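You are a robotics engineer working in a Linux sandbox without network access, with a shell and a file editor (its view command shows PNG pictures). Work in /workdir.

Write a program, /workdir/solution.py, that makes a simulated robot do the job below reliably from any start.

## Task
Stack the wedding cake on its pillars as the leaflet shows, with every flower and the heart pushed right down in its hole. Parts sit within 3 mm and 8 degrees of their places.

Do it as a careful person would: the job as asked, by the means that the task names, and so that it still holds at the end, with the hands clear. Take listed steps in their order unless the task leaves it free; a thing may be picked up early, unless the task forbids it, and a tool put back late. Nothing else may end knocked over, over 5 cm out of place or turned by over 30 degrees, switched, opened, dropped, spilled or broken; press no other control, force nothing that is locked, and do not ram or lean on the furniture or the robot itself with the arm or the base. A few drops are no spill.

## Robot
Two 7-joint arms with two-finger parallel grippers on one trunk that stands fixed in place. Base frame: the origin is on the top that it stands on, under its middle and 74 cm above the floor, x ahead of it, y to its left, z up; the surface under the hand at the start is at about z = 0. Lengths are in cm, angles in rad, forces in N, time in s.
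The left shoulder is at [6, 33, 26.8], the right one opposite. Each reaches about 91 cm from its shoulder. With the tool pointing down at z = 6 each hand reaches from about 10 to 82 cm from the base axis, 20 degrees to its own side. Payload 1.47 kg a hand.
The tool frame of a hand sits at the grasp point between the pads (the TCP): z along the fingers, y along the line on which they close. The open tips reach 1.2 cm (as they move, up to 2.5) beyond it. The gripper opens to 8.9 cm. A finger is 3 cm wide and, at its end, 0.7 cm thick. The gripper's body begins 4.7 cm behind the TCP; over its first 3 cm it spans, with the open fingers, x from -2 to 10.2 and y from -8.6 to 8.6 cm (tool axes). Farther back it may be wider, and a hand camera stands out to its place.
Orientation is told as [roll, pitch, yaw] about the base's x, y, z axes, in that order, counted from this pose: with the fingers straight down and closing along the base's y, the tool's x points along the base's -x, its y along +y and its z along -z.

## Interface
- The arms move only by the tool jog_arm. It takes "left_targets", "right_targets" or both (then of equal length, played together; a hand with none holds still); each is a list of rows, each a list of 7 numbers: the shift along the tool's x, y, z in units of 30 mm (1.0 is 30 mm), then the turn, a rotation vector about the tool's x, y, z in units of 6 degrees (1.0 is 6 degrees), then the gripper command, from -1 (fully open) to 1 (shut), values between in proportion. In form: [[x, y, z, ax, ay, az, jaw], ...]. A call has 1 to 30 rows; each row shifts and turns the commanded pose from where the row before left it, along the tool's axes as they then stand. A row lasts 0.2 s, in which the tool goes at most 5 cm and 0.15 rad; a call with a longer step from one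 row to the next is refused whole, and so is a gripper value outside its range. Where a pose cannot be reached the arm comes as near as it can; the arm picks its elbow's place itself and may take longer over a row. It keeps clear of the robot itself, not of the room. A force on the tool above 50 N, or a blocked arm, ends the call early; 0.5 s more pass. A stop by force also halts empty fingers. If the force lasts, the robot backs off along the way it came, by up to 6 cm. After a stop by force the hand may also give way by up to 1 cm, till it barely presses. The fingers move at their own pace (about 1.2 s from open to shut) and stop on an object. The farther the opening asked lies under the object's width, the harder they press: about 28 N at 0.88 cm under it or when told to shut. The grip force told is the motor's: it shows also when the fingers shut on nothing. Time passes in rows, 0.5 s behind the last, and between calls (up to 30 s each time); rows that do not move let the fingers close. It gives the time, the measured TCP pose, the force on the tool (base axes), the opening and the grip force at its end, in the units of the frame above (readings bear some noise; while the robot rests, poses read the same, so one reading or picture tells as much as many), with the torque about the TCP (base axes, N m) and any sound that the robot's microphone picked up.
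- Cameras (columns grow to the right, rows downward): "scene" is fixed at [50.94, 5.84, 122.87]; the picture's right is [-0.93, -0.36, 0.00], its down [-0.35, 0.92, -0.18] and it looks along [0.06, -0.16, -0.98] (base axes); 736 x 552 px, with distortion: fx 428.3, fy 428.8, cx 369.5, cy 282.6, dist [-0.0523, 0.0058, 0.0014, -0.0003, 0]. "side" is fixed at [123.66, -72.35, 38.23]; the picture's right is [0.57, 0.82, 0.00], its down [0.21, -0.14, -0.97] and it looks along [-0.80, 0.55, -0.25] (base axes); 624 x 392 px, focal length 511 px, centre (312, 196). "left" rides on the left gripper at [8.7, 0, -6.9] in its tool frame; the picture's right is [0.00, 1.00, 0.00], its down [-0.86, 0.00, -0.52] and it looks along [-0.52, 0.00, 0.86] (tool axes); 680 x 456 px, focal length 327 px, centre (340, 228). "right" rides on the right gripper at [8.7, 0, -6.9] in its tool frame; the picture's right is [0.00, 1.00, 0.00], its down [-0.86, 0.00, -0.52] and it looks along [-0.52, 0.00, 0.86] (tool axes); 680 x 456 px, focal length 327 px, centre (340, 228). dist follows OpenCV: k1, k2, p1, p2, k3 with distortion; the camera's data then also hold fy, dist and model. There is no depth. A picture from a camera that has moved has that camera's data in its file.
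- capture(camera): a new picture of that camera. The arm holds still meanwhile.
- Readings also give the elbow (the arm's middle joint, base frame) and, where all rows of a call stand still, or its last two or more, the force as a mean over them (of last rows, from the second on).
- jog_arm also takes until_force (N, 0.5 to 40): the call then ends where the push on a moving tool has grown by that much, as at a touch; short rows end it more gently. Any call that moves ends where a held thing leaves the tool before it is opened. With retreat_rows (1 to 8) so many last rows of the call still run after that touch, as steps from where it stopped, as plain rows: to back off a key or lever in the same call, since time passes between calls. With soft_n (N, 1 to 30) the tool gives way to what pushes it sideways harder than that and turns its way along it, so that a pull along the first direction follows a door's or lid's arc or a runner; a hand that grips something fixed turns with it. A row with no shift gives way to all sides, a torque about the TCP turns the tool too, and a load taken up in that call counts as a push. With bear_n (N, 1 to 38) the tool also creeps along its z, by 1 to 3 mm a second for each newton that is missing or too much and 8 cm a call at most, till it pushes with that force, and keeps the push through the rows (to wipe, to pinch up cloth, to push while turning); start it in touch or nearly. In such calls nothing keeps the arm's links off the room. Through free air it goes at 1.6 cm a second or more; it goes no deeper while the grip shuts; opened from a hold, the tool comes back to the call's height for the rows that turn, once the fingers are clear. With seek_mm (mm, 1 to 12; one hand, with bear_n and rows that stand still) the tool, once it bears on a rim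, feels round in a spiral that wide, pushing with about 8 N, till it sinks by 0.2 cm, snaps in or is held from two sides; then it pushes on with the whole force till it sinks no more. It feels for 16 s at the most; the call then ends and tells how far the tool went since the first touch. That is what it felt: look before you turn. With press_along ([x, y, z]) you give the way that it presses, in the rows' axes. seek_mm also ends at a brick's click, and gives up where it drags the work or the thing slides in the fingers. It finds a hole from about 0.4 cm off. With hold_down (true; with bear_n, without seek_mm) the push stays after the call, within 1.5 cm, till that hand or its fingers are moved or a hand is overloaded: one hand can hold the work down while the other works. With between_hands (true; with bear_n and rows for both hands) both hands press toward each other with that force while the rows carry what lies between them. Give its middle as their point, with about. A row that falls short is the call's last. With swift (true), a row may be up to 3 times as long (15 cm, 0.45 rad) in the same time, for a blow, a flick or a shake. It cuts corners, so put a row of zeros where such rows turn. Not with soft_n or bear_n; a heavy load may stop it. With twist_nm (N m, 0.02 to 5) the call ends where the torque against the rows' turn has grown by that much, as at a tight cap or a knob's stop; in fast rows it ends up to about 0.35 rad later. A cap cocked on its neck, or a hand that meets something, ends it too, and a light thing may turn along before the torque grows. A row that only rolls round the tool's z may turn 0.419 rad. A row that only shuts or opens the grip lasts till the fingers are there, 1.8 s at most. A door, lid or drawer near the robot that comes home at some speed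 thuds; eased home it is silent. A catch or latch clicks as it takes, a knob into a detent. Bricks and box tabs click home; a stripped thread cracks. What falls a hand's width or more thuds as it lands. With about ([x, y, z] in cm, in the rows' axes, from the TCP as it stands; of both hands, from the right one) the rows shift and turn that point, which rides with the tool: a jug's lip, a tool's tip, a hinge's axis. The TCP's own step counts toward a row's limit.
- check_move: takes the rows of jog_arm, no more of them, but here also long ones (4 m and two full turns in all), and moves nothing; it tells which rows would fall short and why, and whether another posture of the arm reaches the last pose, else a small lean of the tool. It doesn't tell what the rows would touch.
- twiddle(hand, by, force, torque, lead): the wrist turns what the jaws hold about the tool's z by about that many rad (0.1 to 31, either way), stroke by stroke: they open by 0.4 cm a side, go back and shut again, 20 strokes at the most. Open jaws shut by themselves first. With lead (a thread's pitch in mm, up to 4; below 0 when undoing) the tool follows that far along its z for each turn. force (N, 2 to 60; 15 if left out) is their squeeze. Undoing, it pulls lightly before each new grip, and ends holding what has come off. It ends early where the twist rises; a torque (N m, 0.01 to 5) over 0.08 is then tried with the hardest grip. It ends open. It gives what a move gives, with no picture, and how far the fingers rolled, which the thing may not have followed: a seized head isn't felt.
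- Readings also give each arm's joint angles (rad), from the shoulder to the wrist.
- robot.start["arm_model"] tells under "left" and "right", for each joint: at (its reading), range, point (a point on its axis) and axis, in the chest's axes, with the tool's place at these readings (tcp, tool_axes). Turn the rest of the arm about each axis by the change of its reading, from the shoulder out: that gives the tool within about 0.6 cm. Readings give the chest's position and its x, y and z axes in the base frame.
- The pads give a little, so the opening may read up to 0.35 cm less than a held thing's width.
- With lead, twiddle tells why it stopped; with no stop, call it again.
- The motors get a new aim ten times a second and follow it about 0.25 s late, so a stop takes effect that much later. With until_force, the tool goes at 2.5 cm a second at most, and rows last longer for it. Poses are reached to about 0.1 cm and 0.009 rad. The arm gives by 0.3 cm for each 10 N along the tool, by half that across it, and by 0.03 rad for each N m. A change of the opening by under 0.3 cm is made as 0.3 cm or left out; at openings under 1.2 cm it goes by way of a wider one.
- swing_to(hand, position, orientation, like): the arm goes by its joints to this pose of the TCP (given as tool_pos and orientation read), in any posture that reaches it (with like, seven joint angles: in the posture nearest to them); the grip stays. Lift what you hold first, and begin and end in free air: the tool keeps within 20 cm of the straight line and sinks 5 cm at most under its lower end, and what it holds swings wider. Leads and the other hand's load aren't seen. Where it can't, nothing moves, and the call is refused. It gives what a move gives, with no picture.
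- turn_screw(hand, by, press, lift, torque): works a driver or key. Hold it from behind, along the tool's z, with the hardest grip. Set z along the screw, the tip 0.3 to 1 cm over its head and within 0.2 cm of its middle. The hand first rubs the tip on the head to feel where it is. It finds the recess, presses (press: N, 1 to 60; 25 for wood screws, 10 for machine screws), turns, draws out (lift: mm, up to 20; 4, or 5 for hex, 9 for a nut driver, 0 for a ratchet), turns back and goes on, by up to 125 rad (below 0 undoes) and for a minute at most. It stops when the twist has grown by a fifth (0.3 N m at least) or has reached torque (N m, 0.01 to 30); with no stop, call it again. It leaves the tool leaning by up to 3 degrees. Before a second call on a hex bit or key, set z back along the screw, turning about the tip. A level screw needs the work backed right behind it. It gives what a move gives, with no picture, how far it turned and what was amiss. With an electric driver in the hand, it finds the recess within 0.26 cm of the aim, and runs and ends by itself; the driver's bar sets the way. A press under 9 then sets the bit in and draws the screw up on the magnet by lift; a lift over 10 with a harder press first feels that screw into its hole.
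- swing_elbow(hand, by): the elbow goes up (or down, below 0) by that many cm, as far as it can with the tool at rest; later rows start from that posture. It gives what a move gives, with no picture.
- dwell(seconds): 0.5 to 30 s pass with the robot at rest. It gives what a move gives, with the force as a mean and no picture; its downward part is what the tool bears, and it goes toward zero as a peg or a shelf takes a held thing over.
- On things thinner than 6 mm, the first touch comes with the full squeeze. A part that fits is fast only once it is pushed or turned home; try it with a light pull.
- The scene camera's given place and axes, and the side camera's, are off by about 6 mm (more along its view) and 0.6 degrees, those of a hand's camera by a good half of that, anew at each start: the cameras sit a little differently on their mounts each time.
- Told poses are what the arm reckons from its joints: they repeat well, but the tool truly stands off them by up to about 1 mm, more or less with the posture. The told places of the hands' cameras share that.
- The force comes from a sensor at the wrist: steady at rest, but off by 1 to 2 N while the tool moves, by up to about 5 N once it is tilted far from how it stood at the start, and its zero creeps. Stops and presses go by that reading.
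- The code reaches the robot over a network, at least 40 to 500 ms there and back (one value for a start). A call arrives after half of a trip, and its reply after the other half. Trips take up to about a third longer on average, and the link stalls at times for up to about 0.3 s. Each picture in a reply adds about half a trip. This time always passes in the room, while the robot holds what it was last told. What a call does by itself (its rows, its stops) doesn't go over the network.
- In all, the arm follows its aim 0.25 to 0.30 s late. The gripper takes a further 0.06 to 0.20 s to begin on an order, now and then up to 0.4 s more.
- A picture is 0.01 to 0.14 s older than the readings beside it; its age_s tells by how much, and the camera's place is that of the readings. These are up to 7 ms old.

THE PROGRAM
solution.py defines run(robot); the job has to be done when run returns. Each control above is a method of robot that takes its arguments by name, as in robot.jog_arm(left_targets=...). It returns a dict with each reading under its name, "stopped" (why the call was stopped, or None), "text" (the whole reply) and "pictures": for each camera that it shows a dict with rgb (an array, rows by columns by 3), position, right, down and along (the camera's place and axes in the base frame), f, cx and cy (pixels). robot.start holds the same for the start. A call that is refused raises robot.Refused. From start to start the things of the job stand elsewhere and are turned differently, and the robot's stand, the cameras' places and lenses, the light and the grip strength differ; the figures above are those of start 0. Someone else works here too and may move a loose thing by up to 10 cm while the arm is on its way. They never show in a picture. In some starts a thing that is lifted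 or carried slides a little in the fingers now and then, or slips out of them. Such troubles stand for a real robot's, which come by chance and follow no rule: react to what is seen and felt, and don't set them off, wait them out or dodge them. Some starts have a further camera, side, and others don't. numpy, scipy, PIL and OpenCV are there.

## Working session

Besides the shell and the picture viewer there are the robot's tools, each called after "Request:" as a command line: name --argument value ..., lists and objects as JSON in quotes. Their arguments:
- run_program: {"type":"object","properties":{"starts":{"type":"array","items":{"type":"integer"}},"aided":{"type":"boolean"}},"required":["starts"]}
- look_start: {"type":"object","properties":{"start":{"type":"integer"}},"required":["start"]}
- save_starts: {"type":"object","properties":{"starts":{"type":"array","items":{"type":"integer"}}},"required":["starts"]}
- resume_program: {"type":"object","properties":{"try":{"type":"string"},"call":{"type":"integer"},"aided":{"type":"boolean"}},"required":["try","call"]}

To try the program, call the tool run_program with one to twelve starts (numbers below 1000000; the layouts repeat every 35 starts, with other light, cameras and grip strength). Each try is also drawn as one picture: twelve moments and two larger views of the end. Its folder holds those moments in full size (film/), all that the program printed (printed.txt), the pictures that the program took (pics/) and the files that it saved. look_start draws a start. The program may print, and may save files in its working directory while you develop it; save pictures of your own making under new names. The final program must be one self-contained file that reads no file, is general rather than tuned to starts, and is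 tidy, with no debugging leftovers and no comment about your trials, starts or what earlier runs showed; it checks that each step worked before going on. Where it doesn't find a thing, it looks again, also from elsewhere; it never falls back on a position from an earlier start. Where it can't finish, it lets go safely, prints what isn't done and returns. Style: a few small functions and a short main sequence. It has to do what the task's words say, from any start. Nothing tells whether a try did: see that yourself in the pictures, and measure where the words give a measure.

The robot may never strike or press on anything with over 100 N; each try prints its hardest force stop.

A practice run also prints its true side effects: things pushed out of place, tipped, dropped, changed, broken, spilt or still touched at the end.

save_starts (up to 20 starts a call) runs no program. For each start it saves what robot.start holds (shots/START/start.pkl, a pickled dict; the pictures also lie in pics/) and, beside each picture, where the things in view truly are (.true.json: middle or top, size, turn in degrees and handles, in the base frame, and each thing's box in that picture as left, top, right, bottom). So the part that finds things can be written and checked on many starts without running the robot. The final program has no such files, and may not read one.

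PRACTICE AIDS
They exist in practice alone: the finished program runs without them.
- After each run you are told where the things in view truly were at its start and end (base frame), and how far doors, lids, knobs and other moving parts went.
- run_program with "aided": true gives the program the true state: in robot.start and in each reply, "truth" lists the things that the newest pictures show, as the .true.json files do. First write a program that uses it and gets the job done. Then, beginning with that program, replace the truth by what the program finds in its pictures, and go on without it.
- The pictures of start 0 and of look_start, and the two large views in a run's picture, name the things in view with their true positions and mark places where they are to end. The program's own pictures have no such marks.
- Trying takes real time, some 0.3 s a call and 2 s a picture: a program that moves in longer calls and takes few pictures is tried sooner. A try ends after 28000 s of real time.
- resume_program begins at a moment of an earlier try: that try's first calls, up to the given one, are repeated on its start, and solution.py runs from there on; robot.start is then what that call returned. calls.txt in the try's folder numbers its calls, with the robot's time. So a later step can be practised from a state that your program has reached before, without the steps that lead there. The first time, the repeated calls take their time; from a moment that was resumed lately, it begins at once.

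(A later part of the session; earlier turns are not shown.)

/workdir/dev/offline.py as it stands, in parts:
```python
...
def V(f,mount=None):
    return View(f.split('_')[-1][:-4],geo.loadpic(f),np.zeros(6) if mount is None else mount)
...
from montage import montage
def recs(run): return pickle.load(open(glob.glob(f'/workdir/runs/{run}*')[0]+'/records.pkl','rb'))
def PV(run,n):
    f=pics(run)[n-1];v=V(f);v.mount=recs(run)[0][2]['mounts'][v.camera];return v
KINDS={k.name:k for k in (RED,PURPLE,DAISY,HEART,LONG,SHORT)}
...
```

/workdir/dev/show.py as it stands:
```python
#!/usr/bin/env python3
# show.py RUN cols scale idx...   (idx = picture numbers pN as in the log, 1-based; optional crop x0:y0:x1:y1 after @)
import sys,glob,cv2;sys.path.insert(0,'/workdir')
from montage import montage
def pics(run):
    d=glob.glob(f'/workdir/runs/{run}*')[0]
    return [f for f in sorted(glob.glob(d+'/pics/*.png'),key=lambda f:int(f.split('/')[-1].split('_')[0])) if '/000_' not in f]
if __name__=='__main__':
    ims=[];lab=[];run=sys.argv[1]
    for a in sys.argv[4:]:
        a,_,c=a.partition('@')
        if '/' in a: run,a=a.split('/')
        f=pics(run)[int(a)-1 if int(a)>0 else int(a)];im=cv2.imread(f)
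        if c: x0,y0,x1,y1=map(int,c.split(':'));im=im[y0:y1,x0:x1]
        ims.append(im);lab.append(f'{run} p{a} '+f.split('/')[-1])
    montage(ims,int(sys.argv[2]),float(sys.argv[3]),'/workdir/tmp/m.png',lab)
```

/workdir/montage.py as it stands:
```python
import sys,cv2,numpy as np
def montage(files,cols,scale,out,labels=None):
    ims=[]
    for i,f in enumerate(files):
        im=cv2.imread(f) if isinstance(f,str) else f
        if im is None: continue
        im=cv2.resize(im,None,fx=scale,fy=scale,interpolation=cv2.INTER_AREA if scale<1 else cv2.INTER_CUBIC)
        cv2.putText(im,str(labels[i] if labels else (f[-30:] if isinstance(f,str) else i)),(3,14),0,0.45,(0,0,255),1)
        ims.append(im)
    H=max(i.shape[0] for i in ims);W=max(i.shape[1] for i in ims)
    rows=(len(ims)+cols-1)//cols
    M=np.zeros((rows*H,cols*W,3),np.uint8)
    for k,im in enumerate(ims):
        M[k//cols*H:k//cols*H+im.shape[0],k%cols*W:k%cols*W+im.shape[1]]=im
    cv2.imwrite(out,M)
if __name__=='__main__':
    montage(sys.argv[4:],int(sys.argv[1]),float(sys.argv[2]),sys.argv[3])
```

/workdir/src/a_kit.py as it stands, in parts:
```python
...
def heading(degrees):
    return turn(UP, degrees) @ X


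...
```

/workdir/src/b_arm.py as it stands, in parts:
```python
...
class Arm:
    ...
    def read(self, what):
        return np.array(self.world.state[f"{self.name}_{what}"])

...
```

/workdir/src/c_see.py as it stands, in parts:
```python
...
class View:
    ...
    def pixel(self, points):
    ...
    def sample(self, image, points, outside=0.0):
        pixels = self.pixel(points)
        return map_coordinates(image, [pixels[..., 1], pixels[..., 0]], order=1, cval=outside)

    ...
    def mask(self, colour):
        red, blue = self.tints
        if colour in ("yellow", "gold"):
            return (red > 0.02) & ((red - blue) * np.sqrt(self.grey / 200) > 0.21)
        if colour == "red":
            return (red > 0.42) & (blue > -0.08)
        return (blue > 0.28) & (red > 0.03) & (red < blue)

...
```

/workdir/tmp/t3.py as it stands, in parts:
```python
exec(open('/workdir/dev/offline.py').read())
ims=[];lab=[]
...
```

```bash
cd /workdir; for d in runs/012_*; do echo == $d; cut -c1-230 $d/log.txt; done
```

```text
== runs/012_start1
[10|p5|17s|1m] leaflet 79 22
[24|p12|46s|3m] survey [(array([ 65.13, -28.41]), 135.1), (array([44.57, -8.82]), 7.1), (array([21.46,  9.08]), 13.5), (array([24.44, 29.11]), 13.6)] [14]
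[27|p13|54s|3m] spotted []
[29|p14|56s|4m] spotted [('daisy', array([ 67.6, -25.8,  23.6])), ('daisy', array([ 65.5, -23. ,  24.8]))]
[35|p17|68s|4m] examine daisy [] None
[41|p20|80s|5m] examine daisy [] None
[43|p21|84s|5m] spotted [('large rose', array([ 65.2, -32.8,  15.7])), ('large rose', array([ 62.1, -29.6,  15.7])), ('small rose', array([ 68.1, -29.8,  15.5])), ('small rose', array([ 65. , -26.7,  15.6])), ('daisy', array([ 67.
[51|p24|98s|6m]   stem daisy [ 75.83 -18.18   0.05] [ 0.01 -0.07  1.  ] 1.64
[51|p24|98s|6m] examine daisy [[75.8, -18.2, 0.1], [75.8, -18.2, 0.1], [75.9, -18.2, -0.0]] (array([ 75.82, -18.14,   0.35]), array([-0.03,  0.05,  1.  ]))
[55|p25|107s|7m] before pick daisy seen False 0.21 cost 0.97 axis [ 0.83 -0.   -0.56] z [ 0.45 -0.73 -0.51]
[55|p25|107s|7m] RETRY Trouble('a daisy is not where it was')
[67|p30|129s|8m]   stem daisy [ 75.85 -18.12  -0.08] [ 0.01 -0.07  1.  ] 1.64
[67|p30|129s|8m] examine daisy [[75.8, -18.1, -0.2], [75.9, -18.2, -0.1], [75.9, -18.1, 0.0]] (array([ 75.87, -17.98,   0.28]), array([-0.01, -0.06,  1.  ]))
[70|p31|136s|8m] before pick daisy seen True 0.38 cost 1.09 axis [ 0.83  0.   -0.56] z [ 0.26 -0.75 -0.6 ]
[72|p31|140s|9m]   gripped 0.68 20.1 [-0.2  0.9  0.2]
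[76|p31|152s|10m] laid down [ 22.  -14.8   1.4] [-0.84  0.48  0.24] tilt 20.0 drop 0.15
[81|p32|162s|10m] STOPPED swing_to stopped (right hand): the arm was blocked (upper arm on something outside); the commanded pose is now the measured one gap 1.87 load False
[81|p32|162s|10m] RETRY Trouble('the right arm was stopped on its way')
[89|p35|177s|11m] STOPPED swing_to stopped (right hand): the arm was blocked (upper arm on something outside); the commanded pose is now the measured one gap 1.87 load False
[89|p35|177s|11m] RETRY Trouble('the right arm was stopped on its way')
[97|p38|192s|12m] STOPPED swing_to stopped (right hand): the arm was blocked (upper arm on something outside); the commanded pose is now the measured one gap 1.87 load False
[97|p38|192s|12m] RETRY Trouble('the right arm was stopped on its way')
[105|p41|206s|13m] STOPPED swing_to stopped (right hand): the arm was blocked (upper arm on something outside); the commanded pose is now the measured one gap 1.87 load False
[105|p41|206s|13m] RETRY Trouble('the right arm was stopped on its way')
[113|p44|222s|14m] STOPPED swing_to stopped (right hand): the arm was blocked (upper arm on something outside); the commanded pose is now the measured one gap 1.87 load False
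[113|p44|222s|14m] RETRY Trouble('the right arm was stopped on its way')
[118|p46|229s|14m] TROUBLE a daisy could not be set into the bottom tier
[122|p47|235s|15m] before pick long pillar seen True 0.0 cost 0.0 axis [0. 0. 1.] z [ 0.  0. -1.]
[124|p47|240s|15m]   gripped 2.23 20.4 [0.4 0.4 0.2]
[129|p49|245s|16m] sight long pillar tip [0.19 0.06 0.  ] head [-0.3   0.03  0.01] [array([ 0.02, -0.07]), array([-0.01,  0.03])] gap 2.23
[131|p49|250s|16m]   push 3 depth 4.38 of 7.45 True [ 0.1  0.2 -0.3] 2.23
[132|p49|252s|16m]   push 6 depth 4.39 of 7.45 True [-0.6 -0.2 -0.1] 2.23
[133|p49|253s|16m]   push 10 depth 4.43 of 7.45 True [-0.3  0.2 -0.4] 2.23
[136|p50|256s|17m]   after True 0.0
[139|p50|262s|17m]   press 4 proud -0.04
[140|p50|263s|17m] DONE pillar
[144|p51|268s|17m] before pick heart seen True 1.0 cost 0.12 axis [0. 0. 1.] z [ 0.  0. -1.]
[146|p51|272s|18m]   gripped 0.61 19.1 [ 0.   0.4 -0.1]
[151|p51|279s|18m] DROPPED heart [63.85891515 -9.63080262 24.        ]
[154|p52|284s|19m] search []
[156|p53|286s|19m] search []
[158|p54|289s|19m] search []
[159|p55|289s|19m] end
== runs/012_start11
[10|p5|18s|1m] leaflet 217 38
[24|p12|49s|3m] survey [(array([ 65.07, -28.34]), 135.1), (array([44.77, -7.32]), 16.8), (array([22.96,  5.52]), 18.8), (array([24.08, 25.75]), 18.9)] [11]
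[27|p13|58s|4m] spotted []
[29|p14|61s|4m] spotted [('daisy', array([ 67.8, -25.6,  23.4])), ('daisy', array([ 65.5, -22.6,  24.7])), ('daisy', array([50.8, -8.7,  9. ]))]
[31|p15|65s|4m] spotted [('daisy', array([ 67.8, -25.6,  23.4])), ('daisy', array([ 65.5, -22.6,  24.7])), ('daisy', array([50.8, -8.7,  9. ])), ('large rose', array([ 65.3, -32.6,  15.4])), ('large rose', array([ 62.2, -29.5,  15
[37|p18|77s|5m] examine small rose [] None
[39|p19|81s|5m] spotted [('daisy', array([ 67.8, -25.6,  23.4])), ('daisy', array([ 65.5, -22.6,  24.7])), ('daisy', array([50.8, -8.7,  9. ])), ('large rose', array([ 65.3, -32.6,  15.4])), ('large rose', array([ 62.2, -29.5,  15
[45|p22|92s|6m] examine small rose [] None
[47|p23|96s|6m] spotted [('daisy', array([ 67.8, -25.6,  23.4])), ('daisy', array([ 65.5, -22.6,  24.7])), ('daisy', array([50.8, -8.7,  9. ])), ('large rose', array([ 65.3, -32.6,  15.4])), ('large rose', array([ 62.2, -29.5,  15
[53|p26|108s|7m] examine small rose [] None
[55|p27|113s|7m] spotted [('daisy', array([ 67.8, -25.6,  23.4])), ('daisy', array([ 65.5, -22.6,  24.7])), ('daisy', array([50.8, -8.7,  9. ])), ('large rose', array([ 65.3, -32.6,  15.4])), ('large rose', array([ 62.2, -29.5,  1
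[61|p30|124s|8m] examine small rose [] None
[68|p33|138s|8m] examine small rose [] None
[70|p34|142s|9m] spotted [('daisy', array([ 67.8, -25.6,  23.4])), ('daisy', array([ 65.5, -22.6,  24.7])), ('daisy', array([50.8, -8.7,  9. ])), ('large rose', array([ 65.3, -32.6,  15.4])), ('large rose', array([ 62.2, -29.5,  1
[76|p37|154s|10m] examine small rose [] None
[83|p40|168s|10m] examine small rose [] None
[83|p40|168s|10m] RETRY Trouble('a small rose is nowhere to be seen')
[91|p43|182s|11m] spotted [('daisy', array([ 67.8, -25.6,  23.4])), ('daisy', array([ 65.5, -22.6,  24.7])), ('daisy', array([50.8, -8.7,  9. ])), ('large rose', array([ 65.3, -32.6,  15.4])), ('large rose', array([ 62.2, -29.5,  
[93|p44|184s|11m] spotted [('daisy', array([ 67.8, -25.6,  23.4])), ('daisy', array([ 65.5, -22.6,  24.7])), ('daisy', array([50.8, -8.7,  9. ])), ('large rose', array([ 65.3, -32.6,  15.4])), ('large rose', array([ 62.2, -29.5,  
[95|p45|187s|12m] spotted [('daisy', array([ 67.8, -25.6,  23.4])), ('daisy', array([ 65.5, -22.6,  24.7])), ('daisy', array([50.8, -8.7,  9. ])), ('large rose', array([ 65.3, -32.6,  15.4])), ('large rose', array([ 62.2, -29.5,  
[101|p48|198s|12m] examine small rose [] None
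[103|p49|202s|12m] spotted [('daisy', array([ 67.8, -25.6,  23.4])), ('daisy', array([ 65.5, -22.6,  24.7])), ('daisy', array([50.8, -8.7,  9. ])), ('large rose', array([ 65.3, -32.6,  15.4])), ('large rose', array([ 62.2, -29.5, 
[109|p52|213s|13m] examine small rose [] None
[111|p53|217s|13m] spotted [('daisy', array([ 67.8, -25.6,  23.4])), ('daisy', array([ 65.5, -22.6,  24.7])), ('daisy', array([50.8, -8.7,  9. ])), ('large rose', array([ 65.3, -32.6,  15.4])), ('large rose', array([ 62.2, -29.5, 
[117|p56|228s|14m] examine small rose [] None
[119|p57|231s|14m] spotted [('daisy', array([ 67.8, -25.6,  23.4])), ('daisy', array([ 65.5, -22.6,  24.7])), ('daisy', array([50.8, -8.7,  9. ])), ('large rose', array([ 65.3, -32.6,  15.4])), ('large rose', array([ 62.2, -29.5, 
[125|p60|242s|15m] examine small rose [] None
[132|p63|256s|16m] examine small rose [] None
[134|p64|259s|16m] spotted [('daisy', array([ 67.8, -25.6,  23.4])), ('daisy', array([ 65.5, -22.6,  24.7])), ('daisy', array([50.8, -8.7,  9. ])), ('large rose', array([ 65.3, -32.6,  15.4])), ('large rose', array([ 62.2, -29.5, 
[140|p67|270s|17m] examine small rose [] None
[147|p70|284s|18m] examine small rose [] None
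[147|p70|284s|18m] RETRY Trouble('a small rose is nowhere to be seen')
[155|p73|297s|19m] spotted [('daisy', array([ 67.8, -25.6,  23.4])), ('daisy', array([ 65.5, -22.6,  24.7])), ('daisy', array([50.8, -8.7,  9. ])), ('large rose', array([ 65.3, -32.6,  15.4])), ('large rose', array([ 62.2, -29.5, 
[157|p74|300s|19m] spotted [('daisy', array([ 67.8, -25.6,  23.4])), ('daisy', array([ 65.5, -22.6,  24.7])), ('daisy', array([50.8, -8.7,  9. ])), ('large rose', array([ 65.3, -32.6,  15.4])), ('large rose', array([ 62.2, -29.5, 
[159|p75|303s|19m] spotted [('daisy', array([ 67.8, -25.6,  23.4])), ('daisy', array([ 65.5, -22.6,  24.7])), ('daisy', array([50.8, -8.7,  9. ])), ('large rose', array([ 65.3, -32.6,  15.4])), ('large rose', array([ 62.2, -29.5, 
[165|p78|315s|20m] examine small rose [] None
[167|p79|319s|20m] spotted [('daisy', array([ 67.8, -25.6,  23.4])), ('daisy', array([ 65.5, -22.6,  24.7])), ('daisy', array([50.8, -8.7,  9. ])), ('large rose', array([ 65.3, -32.6,  15.4])), ('large rose', array([ 62.2, -29.5, 
[173|p82|331s|21m] examine small rose [] None
[175|p83|334s|21m] spotted [('daisy', array([ 67.8, -25.6,  23.4])), ('daisy', array([ 65.5, -22.6,  24.7])), ('daisy', array([50.8, -8.7,  9. ])), ('large rose', array([ 65.3, -32.6,  15.4])), ('large rose', array([ 62.2, -29.5, 
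[181|p86|346s|22m] examine small rose [] None
[183|p87|350s|22m] spotted [('daisy', array([ 67.8, -25.6,  23.4])), ('daisy', array([ 65.5, -22.6,  24.7])), ('daisy', array([50.8, -8.7,  9. ])), ('large rose', array([ 65.3, -32.6,  15.4])), ('large rose', array([ 62.2, -29.5, 
[189|p90|362s|23m] examine small rose [] None
[195|p93|374s|23m] examine small rose [] None
[197|p94|378s|24m] spotted [('daisy', array([ 67.8, -25.6,  23.4])), ('daisy', array([ 65.5, -22.6,  24.7])), ('daisy', array([50.8, -8.7,  9. ])), ('large rose', array([ 65.3, -32.6,  15.4])), ('large rose', array([ 62.2, -29.5, 
[203|p97|390s|25m] examine small rose [] None
[209|p100|403s|25m] examine small rose [] None
[209|p100|403s|25m] RETRY Trouble('a small rose is nowhere to be seen')
[217|p103|417s|26m] spotted [('daisy', array([ 67.8, -25.6,  23.4])), ('daisy', array([ 65.5, -22.6,  24.7])), ('daisy', array([50.8, -8.7,  9. ])), ('large rose', array([ 65.3, -32.6,  15.4])), ('large rose', array([ 62.2, -29.5,
[219|p104|420s|26m] spotted [('daisy', array([ 67.8, -25.6,  23.4])), ('daisy', array([ 65.5, -22.6,  24.7])), ('daisy', array([50.8, -8.7,  9. ])), ('large rose', array([ 65.3, -32.6,  15.4])), ('large rose', array([ 62.2, -29.5,
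[221|p105|423s|27m] spotted [('daisy', array([ 67.8, -25.6,  23.4])), ('daisy', array([ 65.5, -22.6,  24.7])), ('daisy', array([50.8, -8.7,  9. ])), ('large rose', array([ 65.3, -32.6,  15.4])), ('large rose', array([ 62.2, -29.5,
[227|p108|435s|27m] examine small rose [] None
[229|p109|439s|28m] spotted [('daisy', array([ 67.8, -25.6,  23.4])), ('daisy', array([ 65.5, -22.6,  24.7])), ('daisy', array([50.8, -8.7,  9. ])), ('large rose', array([ 65.3, -32.6,  15.4])), ('large rose', array([ 62.2, -29.5,
[235|p112|450s|28m] examine small rose [] None
[237|p113|453s|28m] spotted [('daisy', array([ 67.8, -25.6,  23.4])), ('daisy', array([ 65.5, -22.6,  24.7])), ('daisy', array([50.8, -8.7,  9. ])), ('large rose', array([ 65.3, -32.6,  15.4])), ('large rose', array([ 62.2, -29.5,
[243|p116|464s|29m] examine small rose [] None
[245|p117|468s|29m] spotted [('daisy', array([ 67.8, -25.6,  23.4])), ('daisy', array([ 65.5, -22.6,  24.7])), ('daisy', array([50.8, -8.7,  9. ])), ('large rose', array([ 65.3, -32.6,  15.4])), ('large rose', array([ 62.2, -29.5,
[251|p120|479s|30m] examine small rose [] None
[257|p123|491s|31m] examine small rose [] None
[259|p124|495s|31m] spotted [('daisy', array([ 67.8, -25.6,  23.4])), ('daisy', array([ 65.5, -22.6,  24.7])), ('daisy', array([50.8, -8.7,  9. ])), ('large rose', array([ 65.3, -32.6,  15.4])), ('large rose', array([ 62.2, -29.5,
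[265|p127|506s|31m] examine small rose [] None
[271|p130|518s|32m] examine small rose [] None
[271|p130|518s|32m] RETRY Trouble('a small rose is nowhere to be seen')
[279|p133|530s|32m] spotted [('daisy', array([ 67.8, -25.6,  23.4])), ('daisy', array([ 65.5, -22.6,  24.7])), ('daisy', array([50.8, -8.7,  9. ])), ('large rose', array([ 65.3, -32.6,  15.4])), ('large rose', array([ 62.2, -29.5,
[281|p134|533s|32m] spotted [('daisy', array([ 67.8, -25.6,  23.4])), ('daisy', array([ 65.5, -22.6,  24.7])), ('daisy', array([50.8, -8.7,  9. ])), ('large rose', array([ 65.3, -32.6,  15.4])), ('large rose', array([ 62.2, -29.5,
[283|p135|536s|32m] spotted [('daisy', array([ 67.8, -25.6,  23.4])), ('daisy', array([ 65.5, -22.6,  24.7])), ('daisy', array([50.8, -8.7,  9. ])), ('large rose', array([ 65.3, -32.6,  15.4])), ('large rose', array([ 62.2, -29.5,
[289|p138|548s|33m] examine small rose [] None
[291|p139|552s|33m] spotted [('daisy', array([ 67.8, -25.6,  23.4])), ('daisy', array([ 65.5, -22.6,  24.7])), ('daisy', array([50.8, -8.7,  9. ])), ('large rose', array([ 65.3, -32.6,  15.4])), ('large rose', array([ 62.2, -29.5,
[297|p142|562s|33m] examine small rose [] None
[299|p143|566s|34m] spotted [('daisy', array([ 67.8, -25.6,  23.4])), ('daisy', array([ 65.5, -22.6,  24.7])), ('daisy', array([50.8, -8.7,  9. ])), ('large rose', array([ 65.3, -32.6,  15.4])), ('large rose', array([ 62.2, -29.5,
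[305|p146|577s|34m] examine small rose [] None
[307|p147|581s|34m] spotted [('daisy', array([ 67.8, -25.6,  23.4])), ('daisy', array([ 65.5, -22.6,  24.7])), ('daisy', array([50.8, -8.7,  9. ])), ('large rose', array([ 65.3, -32.6,  15.4])), ('large rose', array([ 62.2, -29.5,
[313|p150|592s|35m] examine small rose [] None
[319|p153|604s|35m] examine small rose [] None
[321|p154|608s|35m] spotted [('daisy', array([ 67.8, -25.6,  23.4])), ('daisy', array([ 65.5, -22.6,  24.7])), ('daisy', array([50.8, -8.7,  9. ])), ('large rose', array([ 65.3, -32.6,  15.4])), ('large rose', array([ 62.2, -29.5,
[327|p157|619s|36m] examine small rose [] None
[333|p160|632s|36m] examine small rose [] None
[333|p160|632s|36m] RETRY Trouble('a small rose is nowhere to be seen')
[341|p163|645s|37m] spotted [('daisy', array([ 67.8, -25.6,  23.4])), ('daisy', array([ 65.5, -22.6,  24.7])), ('daisy', array([50.8, -8.7,  9. ])), ('large rose', array([ 65.3, -32.6,  15.4])), ('large rose', array([ 62.2, -29.5,
[343|p164|647s|37m] spotted [('daisy', array([ 67.8, -25.6,  23.4])), ('daisy', array([ 65.5, -22.6,  24.7])), ('daisy', array([50.8, -8.7,  9. ])), ('large rose', array([ 65.3, -32.6,  15.4])), ('large rose', array([ 62.2, -29.5,
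[345|p165|650s|37m] spotted [('daisy', array([ 67.8, -25.6,  23.4])), ('daisy', array([ 65.5, -22.6,  24.7])), ('daisy', array([50.8, -8.7,  9. ])), ('large rose', array([ 65.3, -32.6,  15.4])), ('large rose', array([ 62.2, -29.5,
[351|p168|662s|38m] examine small rose [] None
[353|p169|666s|38m] spotted [('daisy', array([ 67.8, -25.6,  23.4])), ('daisy', array([ 65.5, -22.6,  24.7])), ('daisy', array([50.8, -8.7,  9. ])), ('large rose', array([ 65.3, -32.6,  15.4])), ('large rose', array([ 62.2, -29.5,
[359|p172|677s|39m] examine small rose [] None
[361|p173|681s|39m] spotted [('daisy', array([ 67.8, -25.6,  23.4])), ('daisy', array([ 65.5, -22.6,  24.7])), ('daisy', array([50.8, -8.7,  9. ])), ('large rose', array([ 65.3, -32.6,  15.4])), ('large rose', array([ 62.2, -29.5,
[367|p176|692s|40m] examine small rose [] None
[369|p177|696s|40m] spotted [('daisy', array([ 67.8, -25.6,  23.4])), ('daisy', array([ 65.5, -22.6,  24.7])), ('daisy', array([50.8, -8.7,  9. ])), ('large rose', array([ 65.3, -32.6,  15.4])), ('large rose', array([ 62.2, -29.5,
[375|p180|706s|40m] examine small rose [] None
[381|p183|719s|41m] examine small rose [] None
[383|p184|722s|41m] spotted [('daisy', array([ 67.8, -25.6,  23.4])), ('daisy', array([ 65.5, -22.6,  24.7])), ('daisy', array([50.8, -8.7,  9. ])), ('large rose', array([ 65.3, -32.6,  15.4])), ('large rose', array([ 62.2, -29.5,
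[389|p187|734s|42m] examine small rose [] None
[395|p190|746s|42m] examine small rose [] None
[395|p190|746s|42m] RETRY Trouble('a small rose is nowhere to be seen')
[403|p193|758s|43m] spotted [('daisy', array([ 67.8, -25.6,  23.4])), ('daisy', array([ 65.5, -22.6,  24.7])), ('daisy', array([50.8, -8.7,  9. ])), ('large rose', array([ 65.3, -32.6,  15.4])), ('large rose', array([ 62.2, -29.5,
[405|p194|760s|43m] spotted [('daisy', array([ 67.8, -25.6,  23.4])), ('daisy', array([ 65.5, -22.6,  24.7])), ('daisy', array([50.8, -8.7,  9. ])), ('large rose', array([ 65.3, -32.6,  15.4])), ('large rose', array([ 62.2, -29.5,
[407|p195|763s|43m] spotted [('daisy', array([ 67.8, -25.6,  23.4])), ('daisy', array([ 65.5, -22.6,  24.7])), ('daisy', array([50.8, -8.7,  9. ])), ('large rose', array([ 65.3, -32.6,  15.4])), ('large rose', array([ 62.2, -29.5,
[413|p198|774s|44m] examine small rose [] None
[415|p199|778s|44m] spotted [('daisy', array([ 67.8, -25.6,  23.4])), ('daisy', array([ 65.5, -22.6,  24.7])), ('daisy', array([50.8, -8.7,  9. ])), ('large rose', array([ 65.3, -32.6,  15.4])), ('large rose', array([ 62.2, -29.5,
[421|p202|789s|45m] examine small rose [] None
[423|p203|793s|45m] spotted [('daisy', array([ 67.8, -25.6,  23.4])), ('daisy', array([ 65.5, -22.6,  24.7])), ('daisy', array([50.8, -8.7,  9. ])), ('large rose', array([ 65.3, -32.6,  15.4])), ('large rose', array([ 62.2, -29.5,
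[429|p206|804s|46m] examine small rose [] None
[431|p207|808s|46m] spotted [('daisy', array([ 67.8, -25.6,  23.4])), ('daisy', array([ 65.5, -22.6,  24.7])), ('daisy', array([50.8, -8.7,  9. ])), ('large rose', array([ 65.3, -32.6,  15.4])), ('large rose', array([ 62.2, -29.5,
[437|p210|818s|46m] examine small rose [] None
[443|p213|831s|47m] examine small rose [] None
[445|p214|835s|47m] spotted [('daisy', array([ 67.8, -25.6,  23.4])), ('daisy', array([ 65.5, -22.6,  24.7])), ('daisy', array([50.8, -8.7,  9. ])), ('large rose', array([ 65.3, -32.6,  15.4])), ('large rose', array([ 62.2, -29.5,
[451|p217|846s|48m] examine small rose [] None
[457|p220|858s|48m] examine small rose [] None
[457|p220|858s|48m] RETRY Trouble('a small rose is nowhere to be seen')
[462|p222|866s|49m] TROUBLE a small rose could not be set into the bottom tier
[467|p223|876s|49m] before pick long pillar seen True 0.0 cost 1.45 axis [0.21 0.   0.98] z [-0.    0.21 -0.98]
[469|p223|882s|49m]   gripped 2.24 27.6 [ 0.2  0.  -0.2]
[474|p225|888s|50m] sight long pillar tip [-0.04  0.06  0.01] head [ 0.01  0.02 -0.  ] [array([-0.04, -0.09]), array([0.06, 0.03])] gap 2.24
[476|p225|896s|50m]   push 3 depth 7.5 of 7.45 True [ 0.3 -0.1  0.5] 2.24
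[479|p226|899s|51m]   after True 0.0
[479|p226|899s|51m] DONE pillar
[479|p226|899s|51m] CRASH Traceback (most recent call last):
  File "solution.py", line 1369, in run
    take(world, arm, kind)
    ~~~~^^^^^^^^^^^^^^^^^^
  File "solution.py", line 953, in take
    pick(world, arm, rack.part(slot), solids)
    ~~~~^^^^^^^^^^^^^^^^^^^^^^^^^^^^^^^^^^^^^
  File "solution.py", line 920, in pick
    best, q = arm.choose(positions, rotations, costs, ENTRY, width + SLACK, solids)
              ~~~~~~~~~~^^^^^^^^^^^^^^^^^^^^^^^^^^^^^^^^^^^^^^^^^^^^^^^^^^^^^^^^^^^
  File "solution.py", line 348, in choose
    raise Trouble(f"the {self.name} hand has no room or reach there")
<run_path>.Trouble: the right hand has no room or reach there

[479|p226|899s|51m] end
== runs/012_start22
[10|p5|15s|1m] leaflet 114 27
[24|p12|40s|3m] survey [(array([ 65.02, -28.21]), 135.1), (array([45.84, -4.71]), -14.0), (array([20.18,  8.06]), 10.7), (array([24.18, 27.94]), 10.6)] [10, 11]
[27|p13|49s|3m] spotted []
[29|p14|50s|3m] spotted [('small rose', array([ 62.3, -44.4,   3.6])), ('small rose', array([ 52.1, -21.5,   3.8])), ('daisy', array([ 67.7, -25.5,  23.4])), ('daisy', array([ 65.5, -22.6,  24.3]))]
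[35|p17|62s|4m]   stem small rose [ 62.19 -44.29   3.82] [-0.49  0.85 -0.17] 0.42
[35|p17|62s|4m] examine small rose [[62.2, -44.3, 4.0], [62.2, -44.3, 3.7], [62.2, -44.3, 3.7]] (array([ 62.13, -44.18,   3.79]), array([-0.4 ,  0.89, -0.21]))
[39|p18|70s|5m] before pick small rose seen True 0.89 cost 4.2 axis [-0.99  0.   -0.1 ] z [ 0.48 -0.11 -0.87]
[41|p18|78s|5m]   gripped 2.28 2.5 [0.7 0.3 2.5]
[43|p18|80s|6m] RETRY Trouble('the fingers did not get hold of a small rose')
[56|p23|100s|7m] examine small rose [] None
[63|p26|113s|8m]   stem small rose [ 52.15 -21.55   3.69] [ 0.  0. -1.] 0.71
[63|p26|113s|8m] examine small rose [[52.1, -21.5, 3.6], [52.2, -21.6, 3.7], [52.1, -21.5, 3.8]] (array([ 52.15, -21.55,   3.73]), array([ 0.02,  0.  , -1.  ]))
[67|p27|119s|8m] before pick small rose seen True 0.85 cost 0.18 axis [-0.  0.  1.] z [ 0.02  0.   -1.  ]
[69|p27|124s|8m]   gripped 2.76 20.2 [-0.1 -0.2  0.2]
[74|p29|128s|9m]   view unusable left None 0.95
[76|p30|133s|9m] sight small rose tip [-0.17 -0.07  0.05] head [ 0.02 -0.02  0.06] [array([ 0.04, -0.03]), array([-0.08,  0.08])] gap 2.71
[78|p30|136s|10m]   push 3 depth 2.39 of 2.4 True [ 0.4  0.1 -0.1] 2.71
[81|p31|138s|10m]   after True 0.64
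[81|p31|138s|10m] DONE small rose
[83|p32|140s|10m] spotted [('daisy', array([ 67.7, -25.5,  23.4])), ('daisy', array([ 65.5, -22.6,  24.3]))]
[85|p33|143s|10m] spotted [('daisy', array([ 67.7, -25.5,  23.4])), ('daisy', array([ 65.5, -22.6,  24.3])), ('small rose', array([ 62.8, -46.8,   1.4])), ('small rose', array([ 45.2, -12.8,  11.8]))]
[91|p36|154s|11m]   stem small rose [ 62.58 -46.93   1.49] [-0.75  0.53 -0.39] 1.54
[91|p36|154s|11m] examine small rose [[62.5, -46.9, 1.3], [62.6, -47.0, 1.5], [62.6, -46.9, 1.6]] (array([ 62.6 , -47.04,   1.52]), array([-0.74,  0.56, -0.37]))
[94|p37|161s|11m] before pick small rose seen True 0.68 cost 4.59 axis [-0.64  0.    0.77] z [-0.38  0.28 -0.88]
[96|p37|165s|12m]   gripped 2.81 20.8 [ 0.  -0.1  0.4]
[101|p38|174s|12m]   view unusable right None 0.05
[102|p39|174s|12m] RETRY Trouble('the left hand finds no clear way')
[105|p39|182s|13m] laid down [ 37.1 -25.7   1.7] [-0.8  -0.47 -0.37] tilt 28.0 drop 0.15
[113|p42|193s|13m]   stem small rose [ 36.89 -25.74   1.41] [-0.79 -0.46 -0.41] 1.55
[113|p42|193s|13m] examine small rose [[36.9, -25.7, 1.4], [36.9, -25.7, 1.4], [36.9, -25.8, 1.4]] (array([ 37.04, -25.69,   1.5 ]), array([-0.8 , -0.48, -0.37]))
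[115|p43|196s|14m] before pick small rose seen True 0.45 cost 1.42 axis [-0.95 -0.    0.31] z [ 0.05  0.04 -1.  ]
[117|p43|200s|14m]   gripped 2.81 20.3 [0.2 0.  0.2]
[122|p45|207s|15m] sight small rose tip [-0.1   0.06  0.01] head [-0.09 -0.01  0.03] [array([0.13, 0.18]), array([-0.08,  0.08])] gap 2.81
[124|p45|210s|15m]   push 3 depth 1.81 of 2.4 True [ 0.8 -1.2 -1.1] 2.81
[125|p45|212s|15m]   push 6 depth 2.43 of 2.4 True [ 1.  -0.9  0.6] 2.81
[128|p46|214s|15m]   after True 0.92
[128|p46|214s|15m] DONE small rose
[132|p47|221s|16m] before pick long pillar seen False 0.0 cost 0.0 axis [0. 0. 1.] z [ 0.  0. -1.]
[132|p47|221s|16m] RETRY Trouble('a long pillar is not where it was')
[140|p50|230s|16m] before pick long pillar seen True 0.0 cost 0.0 axis [0. 0. 1.] z [ 0.  0. -1.]
[142|p50|234s|17m]   gripped 2.23 21.1 [ 0.2 -0.2  0.1]
[151|p53|248s|18m] sight long pillar tip [ 0.07 -0.02  0.  ] head [-0.01 -0.01  0.  ] [array([-0.02, -0.07]), array([-0.03,  0.04])] gap 2.23
[153|p53|254s|19m]   push 3 depth 7.48 of 7.45 True [0.4 0.2 0.3] 2.23
[156|p54|258s|19m]   after True 0.0
[156|p54|258s|19m] DONE pillar
[156|p54|258s|19m] end
== runs/012_start4
[10|p5|16s|1m] leaflet 22 10
[24|p12|43s|3m] survey [(array([ 65.02, -28.29]), 135.1), (array([44.49, -9.86]), 18.9), (array([24.44,  8.03]), 19.3), (array([25.4 , 28.27]), 19.2)] [14]
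[27|p13|51s|3m] spotted []
[29|p14|54s|3m] spotted [('daisy', array([ 83.1, -19.5,   0.9])), ('daisy', array([ 67.7, -25.7,  23.6])), ('daisy', array([ 65.6, -22.9,  24.7]))]
[36|p17|66s|4m]   stem daisy [ 83.06 -19.34   1.45] [-0.2  -0.91 -0.36] 1.47
[36|p17|66s|4m] examine daisy [[83.0, -19.5, 1.9], [83.1, -19.1, 1.4], [83.1, -19.4, 1.0]] (array([ 83.13, -19.19,   1.38]), array([-0.27, -0.89, -0.37]))
[36|p17|66s|4m] RETRY Trouble('the right hand has no room or reach there')
[48|p22|86s|5m]   stem daisy [ 83.12 -19.34   1.37] [-0.23 -0.87 -0.43] 1.49
[48|p22|86s|5m] examine daisy [[83.1, -19.5, 1.8], [83.1, -19.1, 1.4], [83.2, -19.4, 0.9]] (array([ 83.12, -19.22,   1.37]), array([-0.26, -0.89, -0.38]))
[48|p22|86s|5m] RETRY Trouble('the right hand has no room or reach there')
[60|p27|106s|7m]   stem daisy [ 83.08 -19.32   1.43] [-0.23 -0.87 -0.43] 1.51
[60|p27|106s|7m] examine daisy [[83.1, -19.5, 1.9], [83.0, -19.0, 1.4], [83.2, -19.5, 1.0]] (array([ 83.16, -19.2 ,   1.33]), array([-0.27, -0.89, -0.37]))
[60|p27|106s|7m] RETRY Trouble('the right hand has no room or reach there')
[72|p32|126s|8m]   stem daisy [ 83.11 -19.34   1.39] [-0.23 -0.87 -0.43] 1.48
[72|p32|126s|8m] examine daisy [[83.1, -19.5, 1.9], [83.1, -19.1, 1.4], [83.2, -19.5, 0.9]] (array([ 83.15, -19.19,   1.33]), array([-0.27, -0.89, -0.37]))
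[72|p32|126s|8m] RETRY Trouble('the right hand has no room or reach there')
[84|p37|147s|9m]   stem daisy [ 83.1  -19.36   1.42] [-0.23 -0.87 -0.43] 1.49
[84|p37|147s|9m] examine daisy [[83.1, -19.5, 1.9], [83.1, -19.1, 1.4], [83.1, -19.5, 0.9]] (array([ 83.12, -19.21,   1.38]), array([-0.25, -0.89, -0.39]))
[88|p38|154s|10m] before pick daisy seen True 0.77 cost 7.23 axis [-0.93 -0.   -0.37] z [ 0.27  0.66 -0.7 ]
[90|p38|158s|10m]   gripped 2.16 16.1 [ 0.7 -0.2  1.7]
[95|p38|170s|11m] laid down [ 21.9 -15.8   1.4] [-0.86  0.5  -0.11] tilt -28.0 drop 0.15
[101|p39|179s|12m] STOPPED swing_to stopped (right hand): the arm was blocked (upper arm on something outside); the commanded pose is now the measured one gap 3.32 load False
[101|p39|179s|12m] RETRY Trouble('the right arm was stopped on its way')
[108|p42|189s|12m] STOPPED swing_to stopped (right hand): the arm was blocked (upper arm on something outside); the commanded pose is now the measured one gap 3.32 load False
[108|p42|189s|12m] RETRY Trouble('the right arm was stopped on its way')
[112|p44|194s|13m] TROUBLE a daisy could not be set into the bottom tier
[115|p45|198s|13m] before pick long pillar seen True 0.0 cost 0.0 axis [0. 0. 1.] z [ 0.  0. -1.]
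[117|p45|203s|13m]   gripped 2.24 27.8 [0.3 0.  0.1]
[122|p47|207s|14m] sight long pillar tip [-0.12 -0.01  0.  ] head [0.17 0.1  0.  ] [array([-0.04, -0.06]), array([ 0.  , -0.06])] gap 2.24
[124|p47|214s|14m]   push 3 depth 7.52 of 7.45 True [0.  0.4 0.5] 2.24
[127|p48|216s|14m]   after True 0.0
[127|p48|216s|14m] DONE pillar
[131|p49|221s|15m] before pick heart seen True 0.92 cost 0.12 axis [0. 0. 1.] z [ 0.  0. -1.]
[133|p49|225s|15m]   gripped 0.6 27.0 [ 0.  -0.2  0.4]
[138|p49|231s|16m] DROPPED heart [ 63.72832008 -10.10411158  24.        ]
[141|p50|236s|16m] search []
[143|p51|239s|16m] search []
[145|p52|241s|16m] search []
[146|p53|241s|16m] end
```

```bash
cd /workdir && python3 dev/show.py 012_start11 3 0.75 13 14 15 012_start22/15 16 17 && grep -n -B1 -A0 "swing_to" runs/012_start1/calls.txt | sed -n 1,3p
```

```text
1:1 4.0 s swing_to
2-2 4.2 s capture
3:3 8.2 s swing_to
```

View /workdir/tmp/m.png

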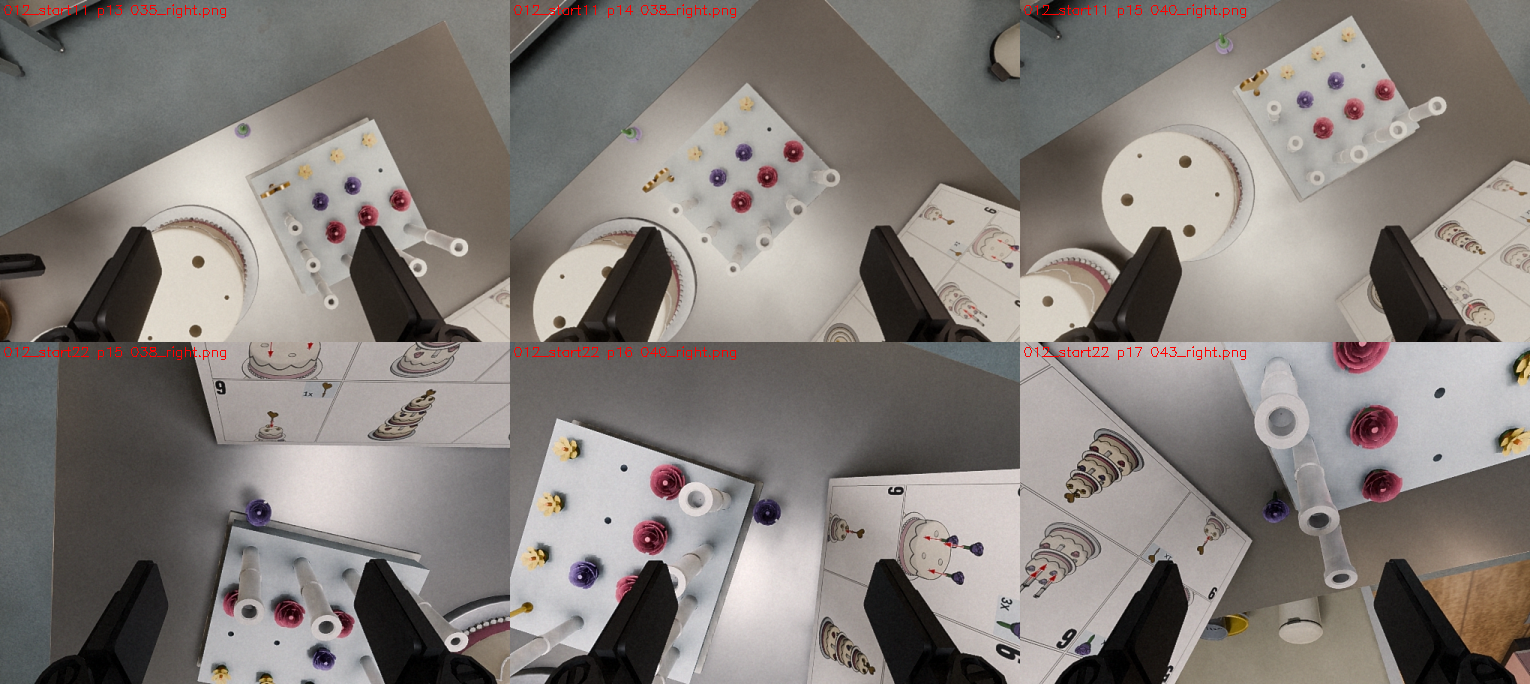

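```bash
cd /workdir && python3 - <<'EOF'
import re
s=open('dev/offline.py').read()
s=s.replace("v.mount=recs(run)[0][2]['mounts'][v.camera];return v","v.mount=mounts(run)[v.camera];return v")
s=s.replace("def PV(run,n):","@cache\ndef mounts(run): return next(r[2]['mounts'] for r in recs(run) if isinstance(r[2],dict) and 'mounts' in r[2])\ndef PV(run,n):")
s=s.replace("glob.glob(f'/workdir/runs/{run}*')[0]","f'/workdir/runs/{run}'")
open('dev/offline.py','w').write(s)
s=open('dev/show.py').read()
s=s.replace("d=glob.glob(f'/workdir/runs/{run}*')[0]","d=f'/workdir/runs/{run}'")
open('dev/show.py','w').write(s)
EOF
cat > tmp/t4.py <<'EOF'
exec(open('/workdir/dev/offline.py').read())
ims=[];lab=[]
def crop(v,p,half=30,k=4):
    c=v.pixel(np.array(p,float));M=np.array([[k,0,k*(half-c[0])],[0,k,k*(half-c[1])]])
    return cv2.warpAffine(np.ascontiguousarray(v.picture['rgb'][...,::-1]),M,(2*half*k,2*half*k),flags=cv2.INTER_CUBIC)
for run,p,ns in (('012_start11',(72.6,-7.8,.8),(1,12,13,14,15)),('012_start1',(75.8,-18.1,.5),(13,22,23,24,25))):
    for n in ns:
        v=PV(run,n);p=np.array(p);pts=p+1.05*heading(np.arange(0,360,30.))*(1 if '11' in run else .85)
        print(run,n,[np.percentile(v.sample(t,pts),(25,50,75)).round(2) for t in (*v.tints,v.grey)])
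        ims.append(crop(v,p));lab.append(f'{n}')
montage(ims,5,1,'/workdir/tmp/m.png',lab)
for run in ('012_start1','012_start4'):
    for n,w,r in recs(run):
        if w[0]=='RETRY' and 'stopped' in w[1]:
            s=r['state'];print(run,np.round(s['right_joint angles'],2),s['right_elbow'],s['right_tool_pos']);break
EOF
python3 tmp/t4.py
```

```text
012_start11 1 [array([-0.07, -0.01,  0.05]), array([-0.02,  0.08,  0.18]), array([121.2 , 135.83, 143.42])]
012_start11 12 [array([-0.11, -0.02,  0.09]), array([-0.08,  0.06,  0.21]), array([115.87, 136.46, 154.31])]
012_start11 13 [array([-0.01,  0.03,  0.05]), array([0.05, 0.11, 0.16]), array([114.91, 125.27, 141.57])]
012_start11 14 [array([-0.08, -0.  ,  0.07]), array([-0.07,  0.09,  0.19]), array([108.25, 136.2 , 146.74])]
012_start11 15 [array([-0.1 ,  0.01,  0.08]), array([-0.07,  0.1 ,  0.19]), array([122.85, 140.92, 149.51])]
012_start1 13 [array([0.01, 0.06, 0.07]), array([-0.37, -0.32, -0.26]), array([125.69, 148.61, 178.71])]
012_start1 22 [array([-0.14,  0.12,  0.18]), array([-0.81, -0.58, -0.49]), array([45.72, 71.29, 96.39])]
012_start1 23 [array([0.06, 0.07, 0.09]), array([-0.36, -0.33, -0.25]), array([113.83, 133.4 , 145.55])]
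012_start1 24 [array([-0.12,  0.12,  0.15]), array([-0.7 , -0.64, -0.52]), array([60.45, 73.45, 99.64])]
012_start1 25 [array([-0.04,  0.04,  0.07]), array([-0.67, -0.57, -0.5 ]), array([ 68.68,  85.35, 104.47])]
012_start1 [ 0.56 -1.1   0.    2.93  0.24  1.1   0.26] [-14.08, -45.59, 44.8] [24.05, -16.39, 21.36]
012_start4 [ 0.78 -1.   -0.01  2.8   0.02  1.1   0.22] [-9.59, -48.41, 46.9] [24.64, -14.15, 24.66]
```

View /workdir/tmp/m.png

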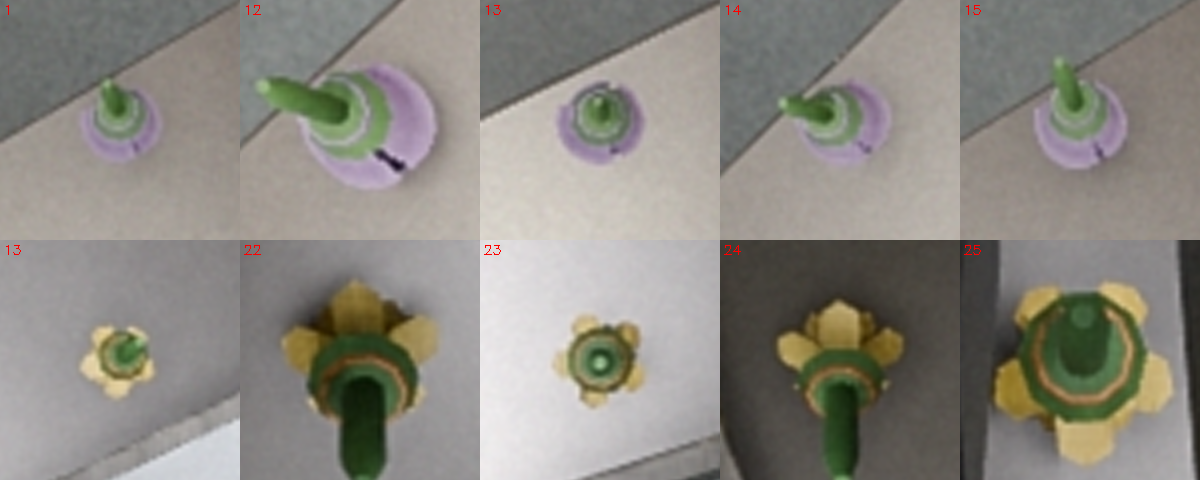

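```bash
cd /workdir && python3 dev/show.py 012_start22 3 0.7 47 29 38 012_start4/3 4 5 012_start1/48 49 012_start4/38
```

```text
(no output)
```

View /workdir/tmp/m.png

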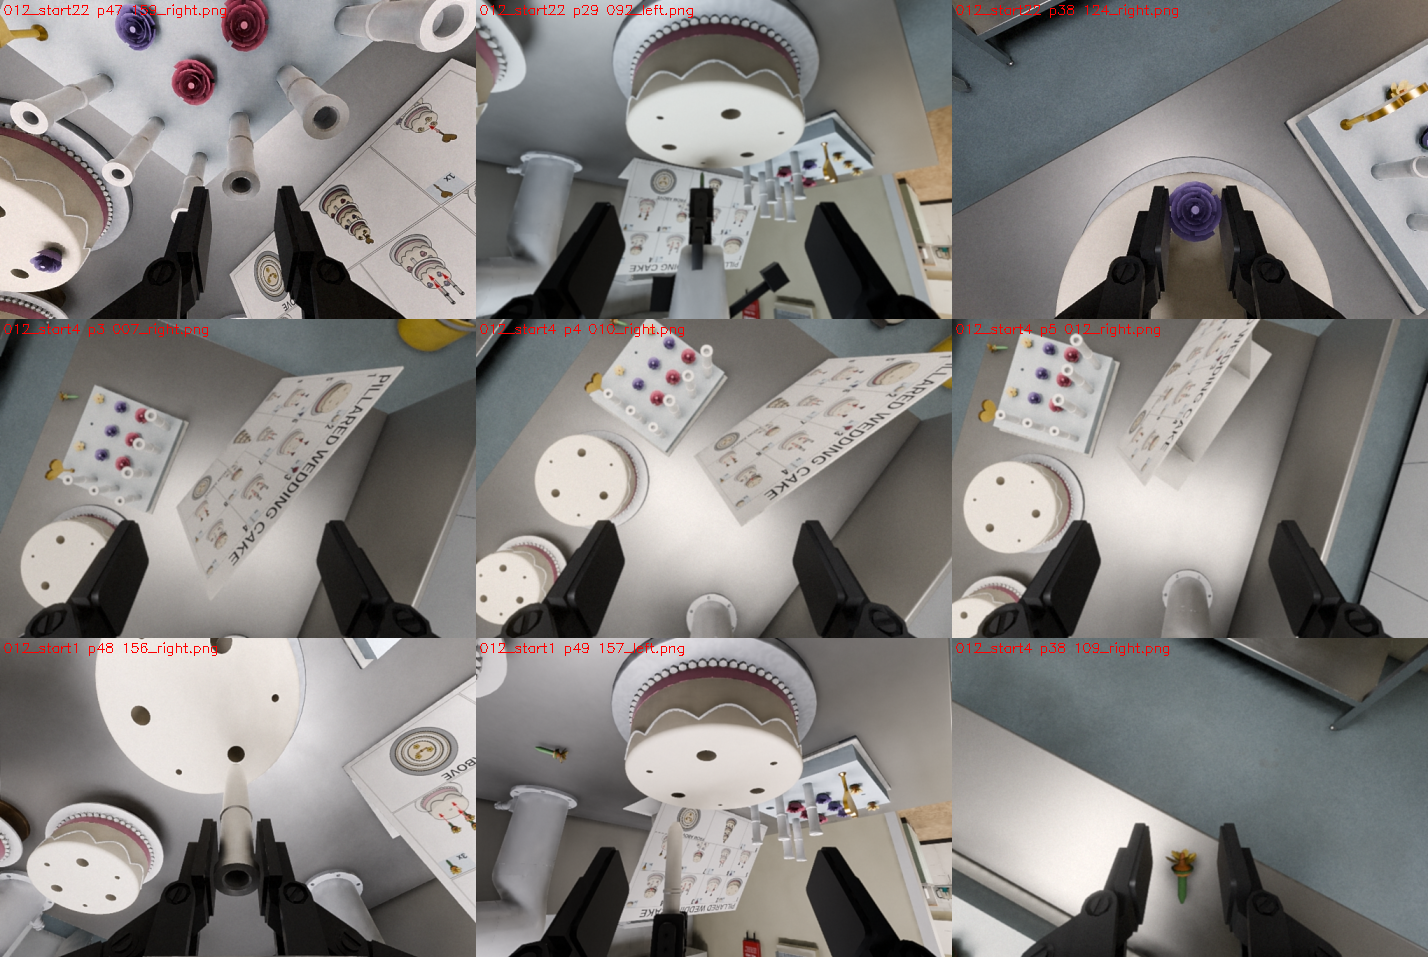

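```bash
cd /workdir && cat > tmp/t5.py <<'EOF'
exec(open('/workdir/dev/offline.py').read())
ims=[];lab=[]
for i in (1,2,4,7,8,10,11,17,21,22,24,28):
    f=sorted(glob.glob(f'/workdir/runs/011_start{i}/pics/002_right.png'))[0]
    v=V(f);red,blue=v.tints;im=cv2.imread(f)//2
    im[(blue>.14)&(red>.03)&(red<blue)]=(255,0,255);im[v.mask('yellow')]=(0,255,255);im[(red>.25)&(blue>-.08)&(red>blue)]=(0,0,255);im[v.greenness>.12]=(0,255,0)
    ims.append(im[30:400,140:600]);lab.append(str(i))
montage(ims,4,.8,'/workdir/tmp/m.png',lab)
EOF
python3 tmp/t5.py
```

```text
(no output)
```

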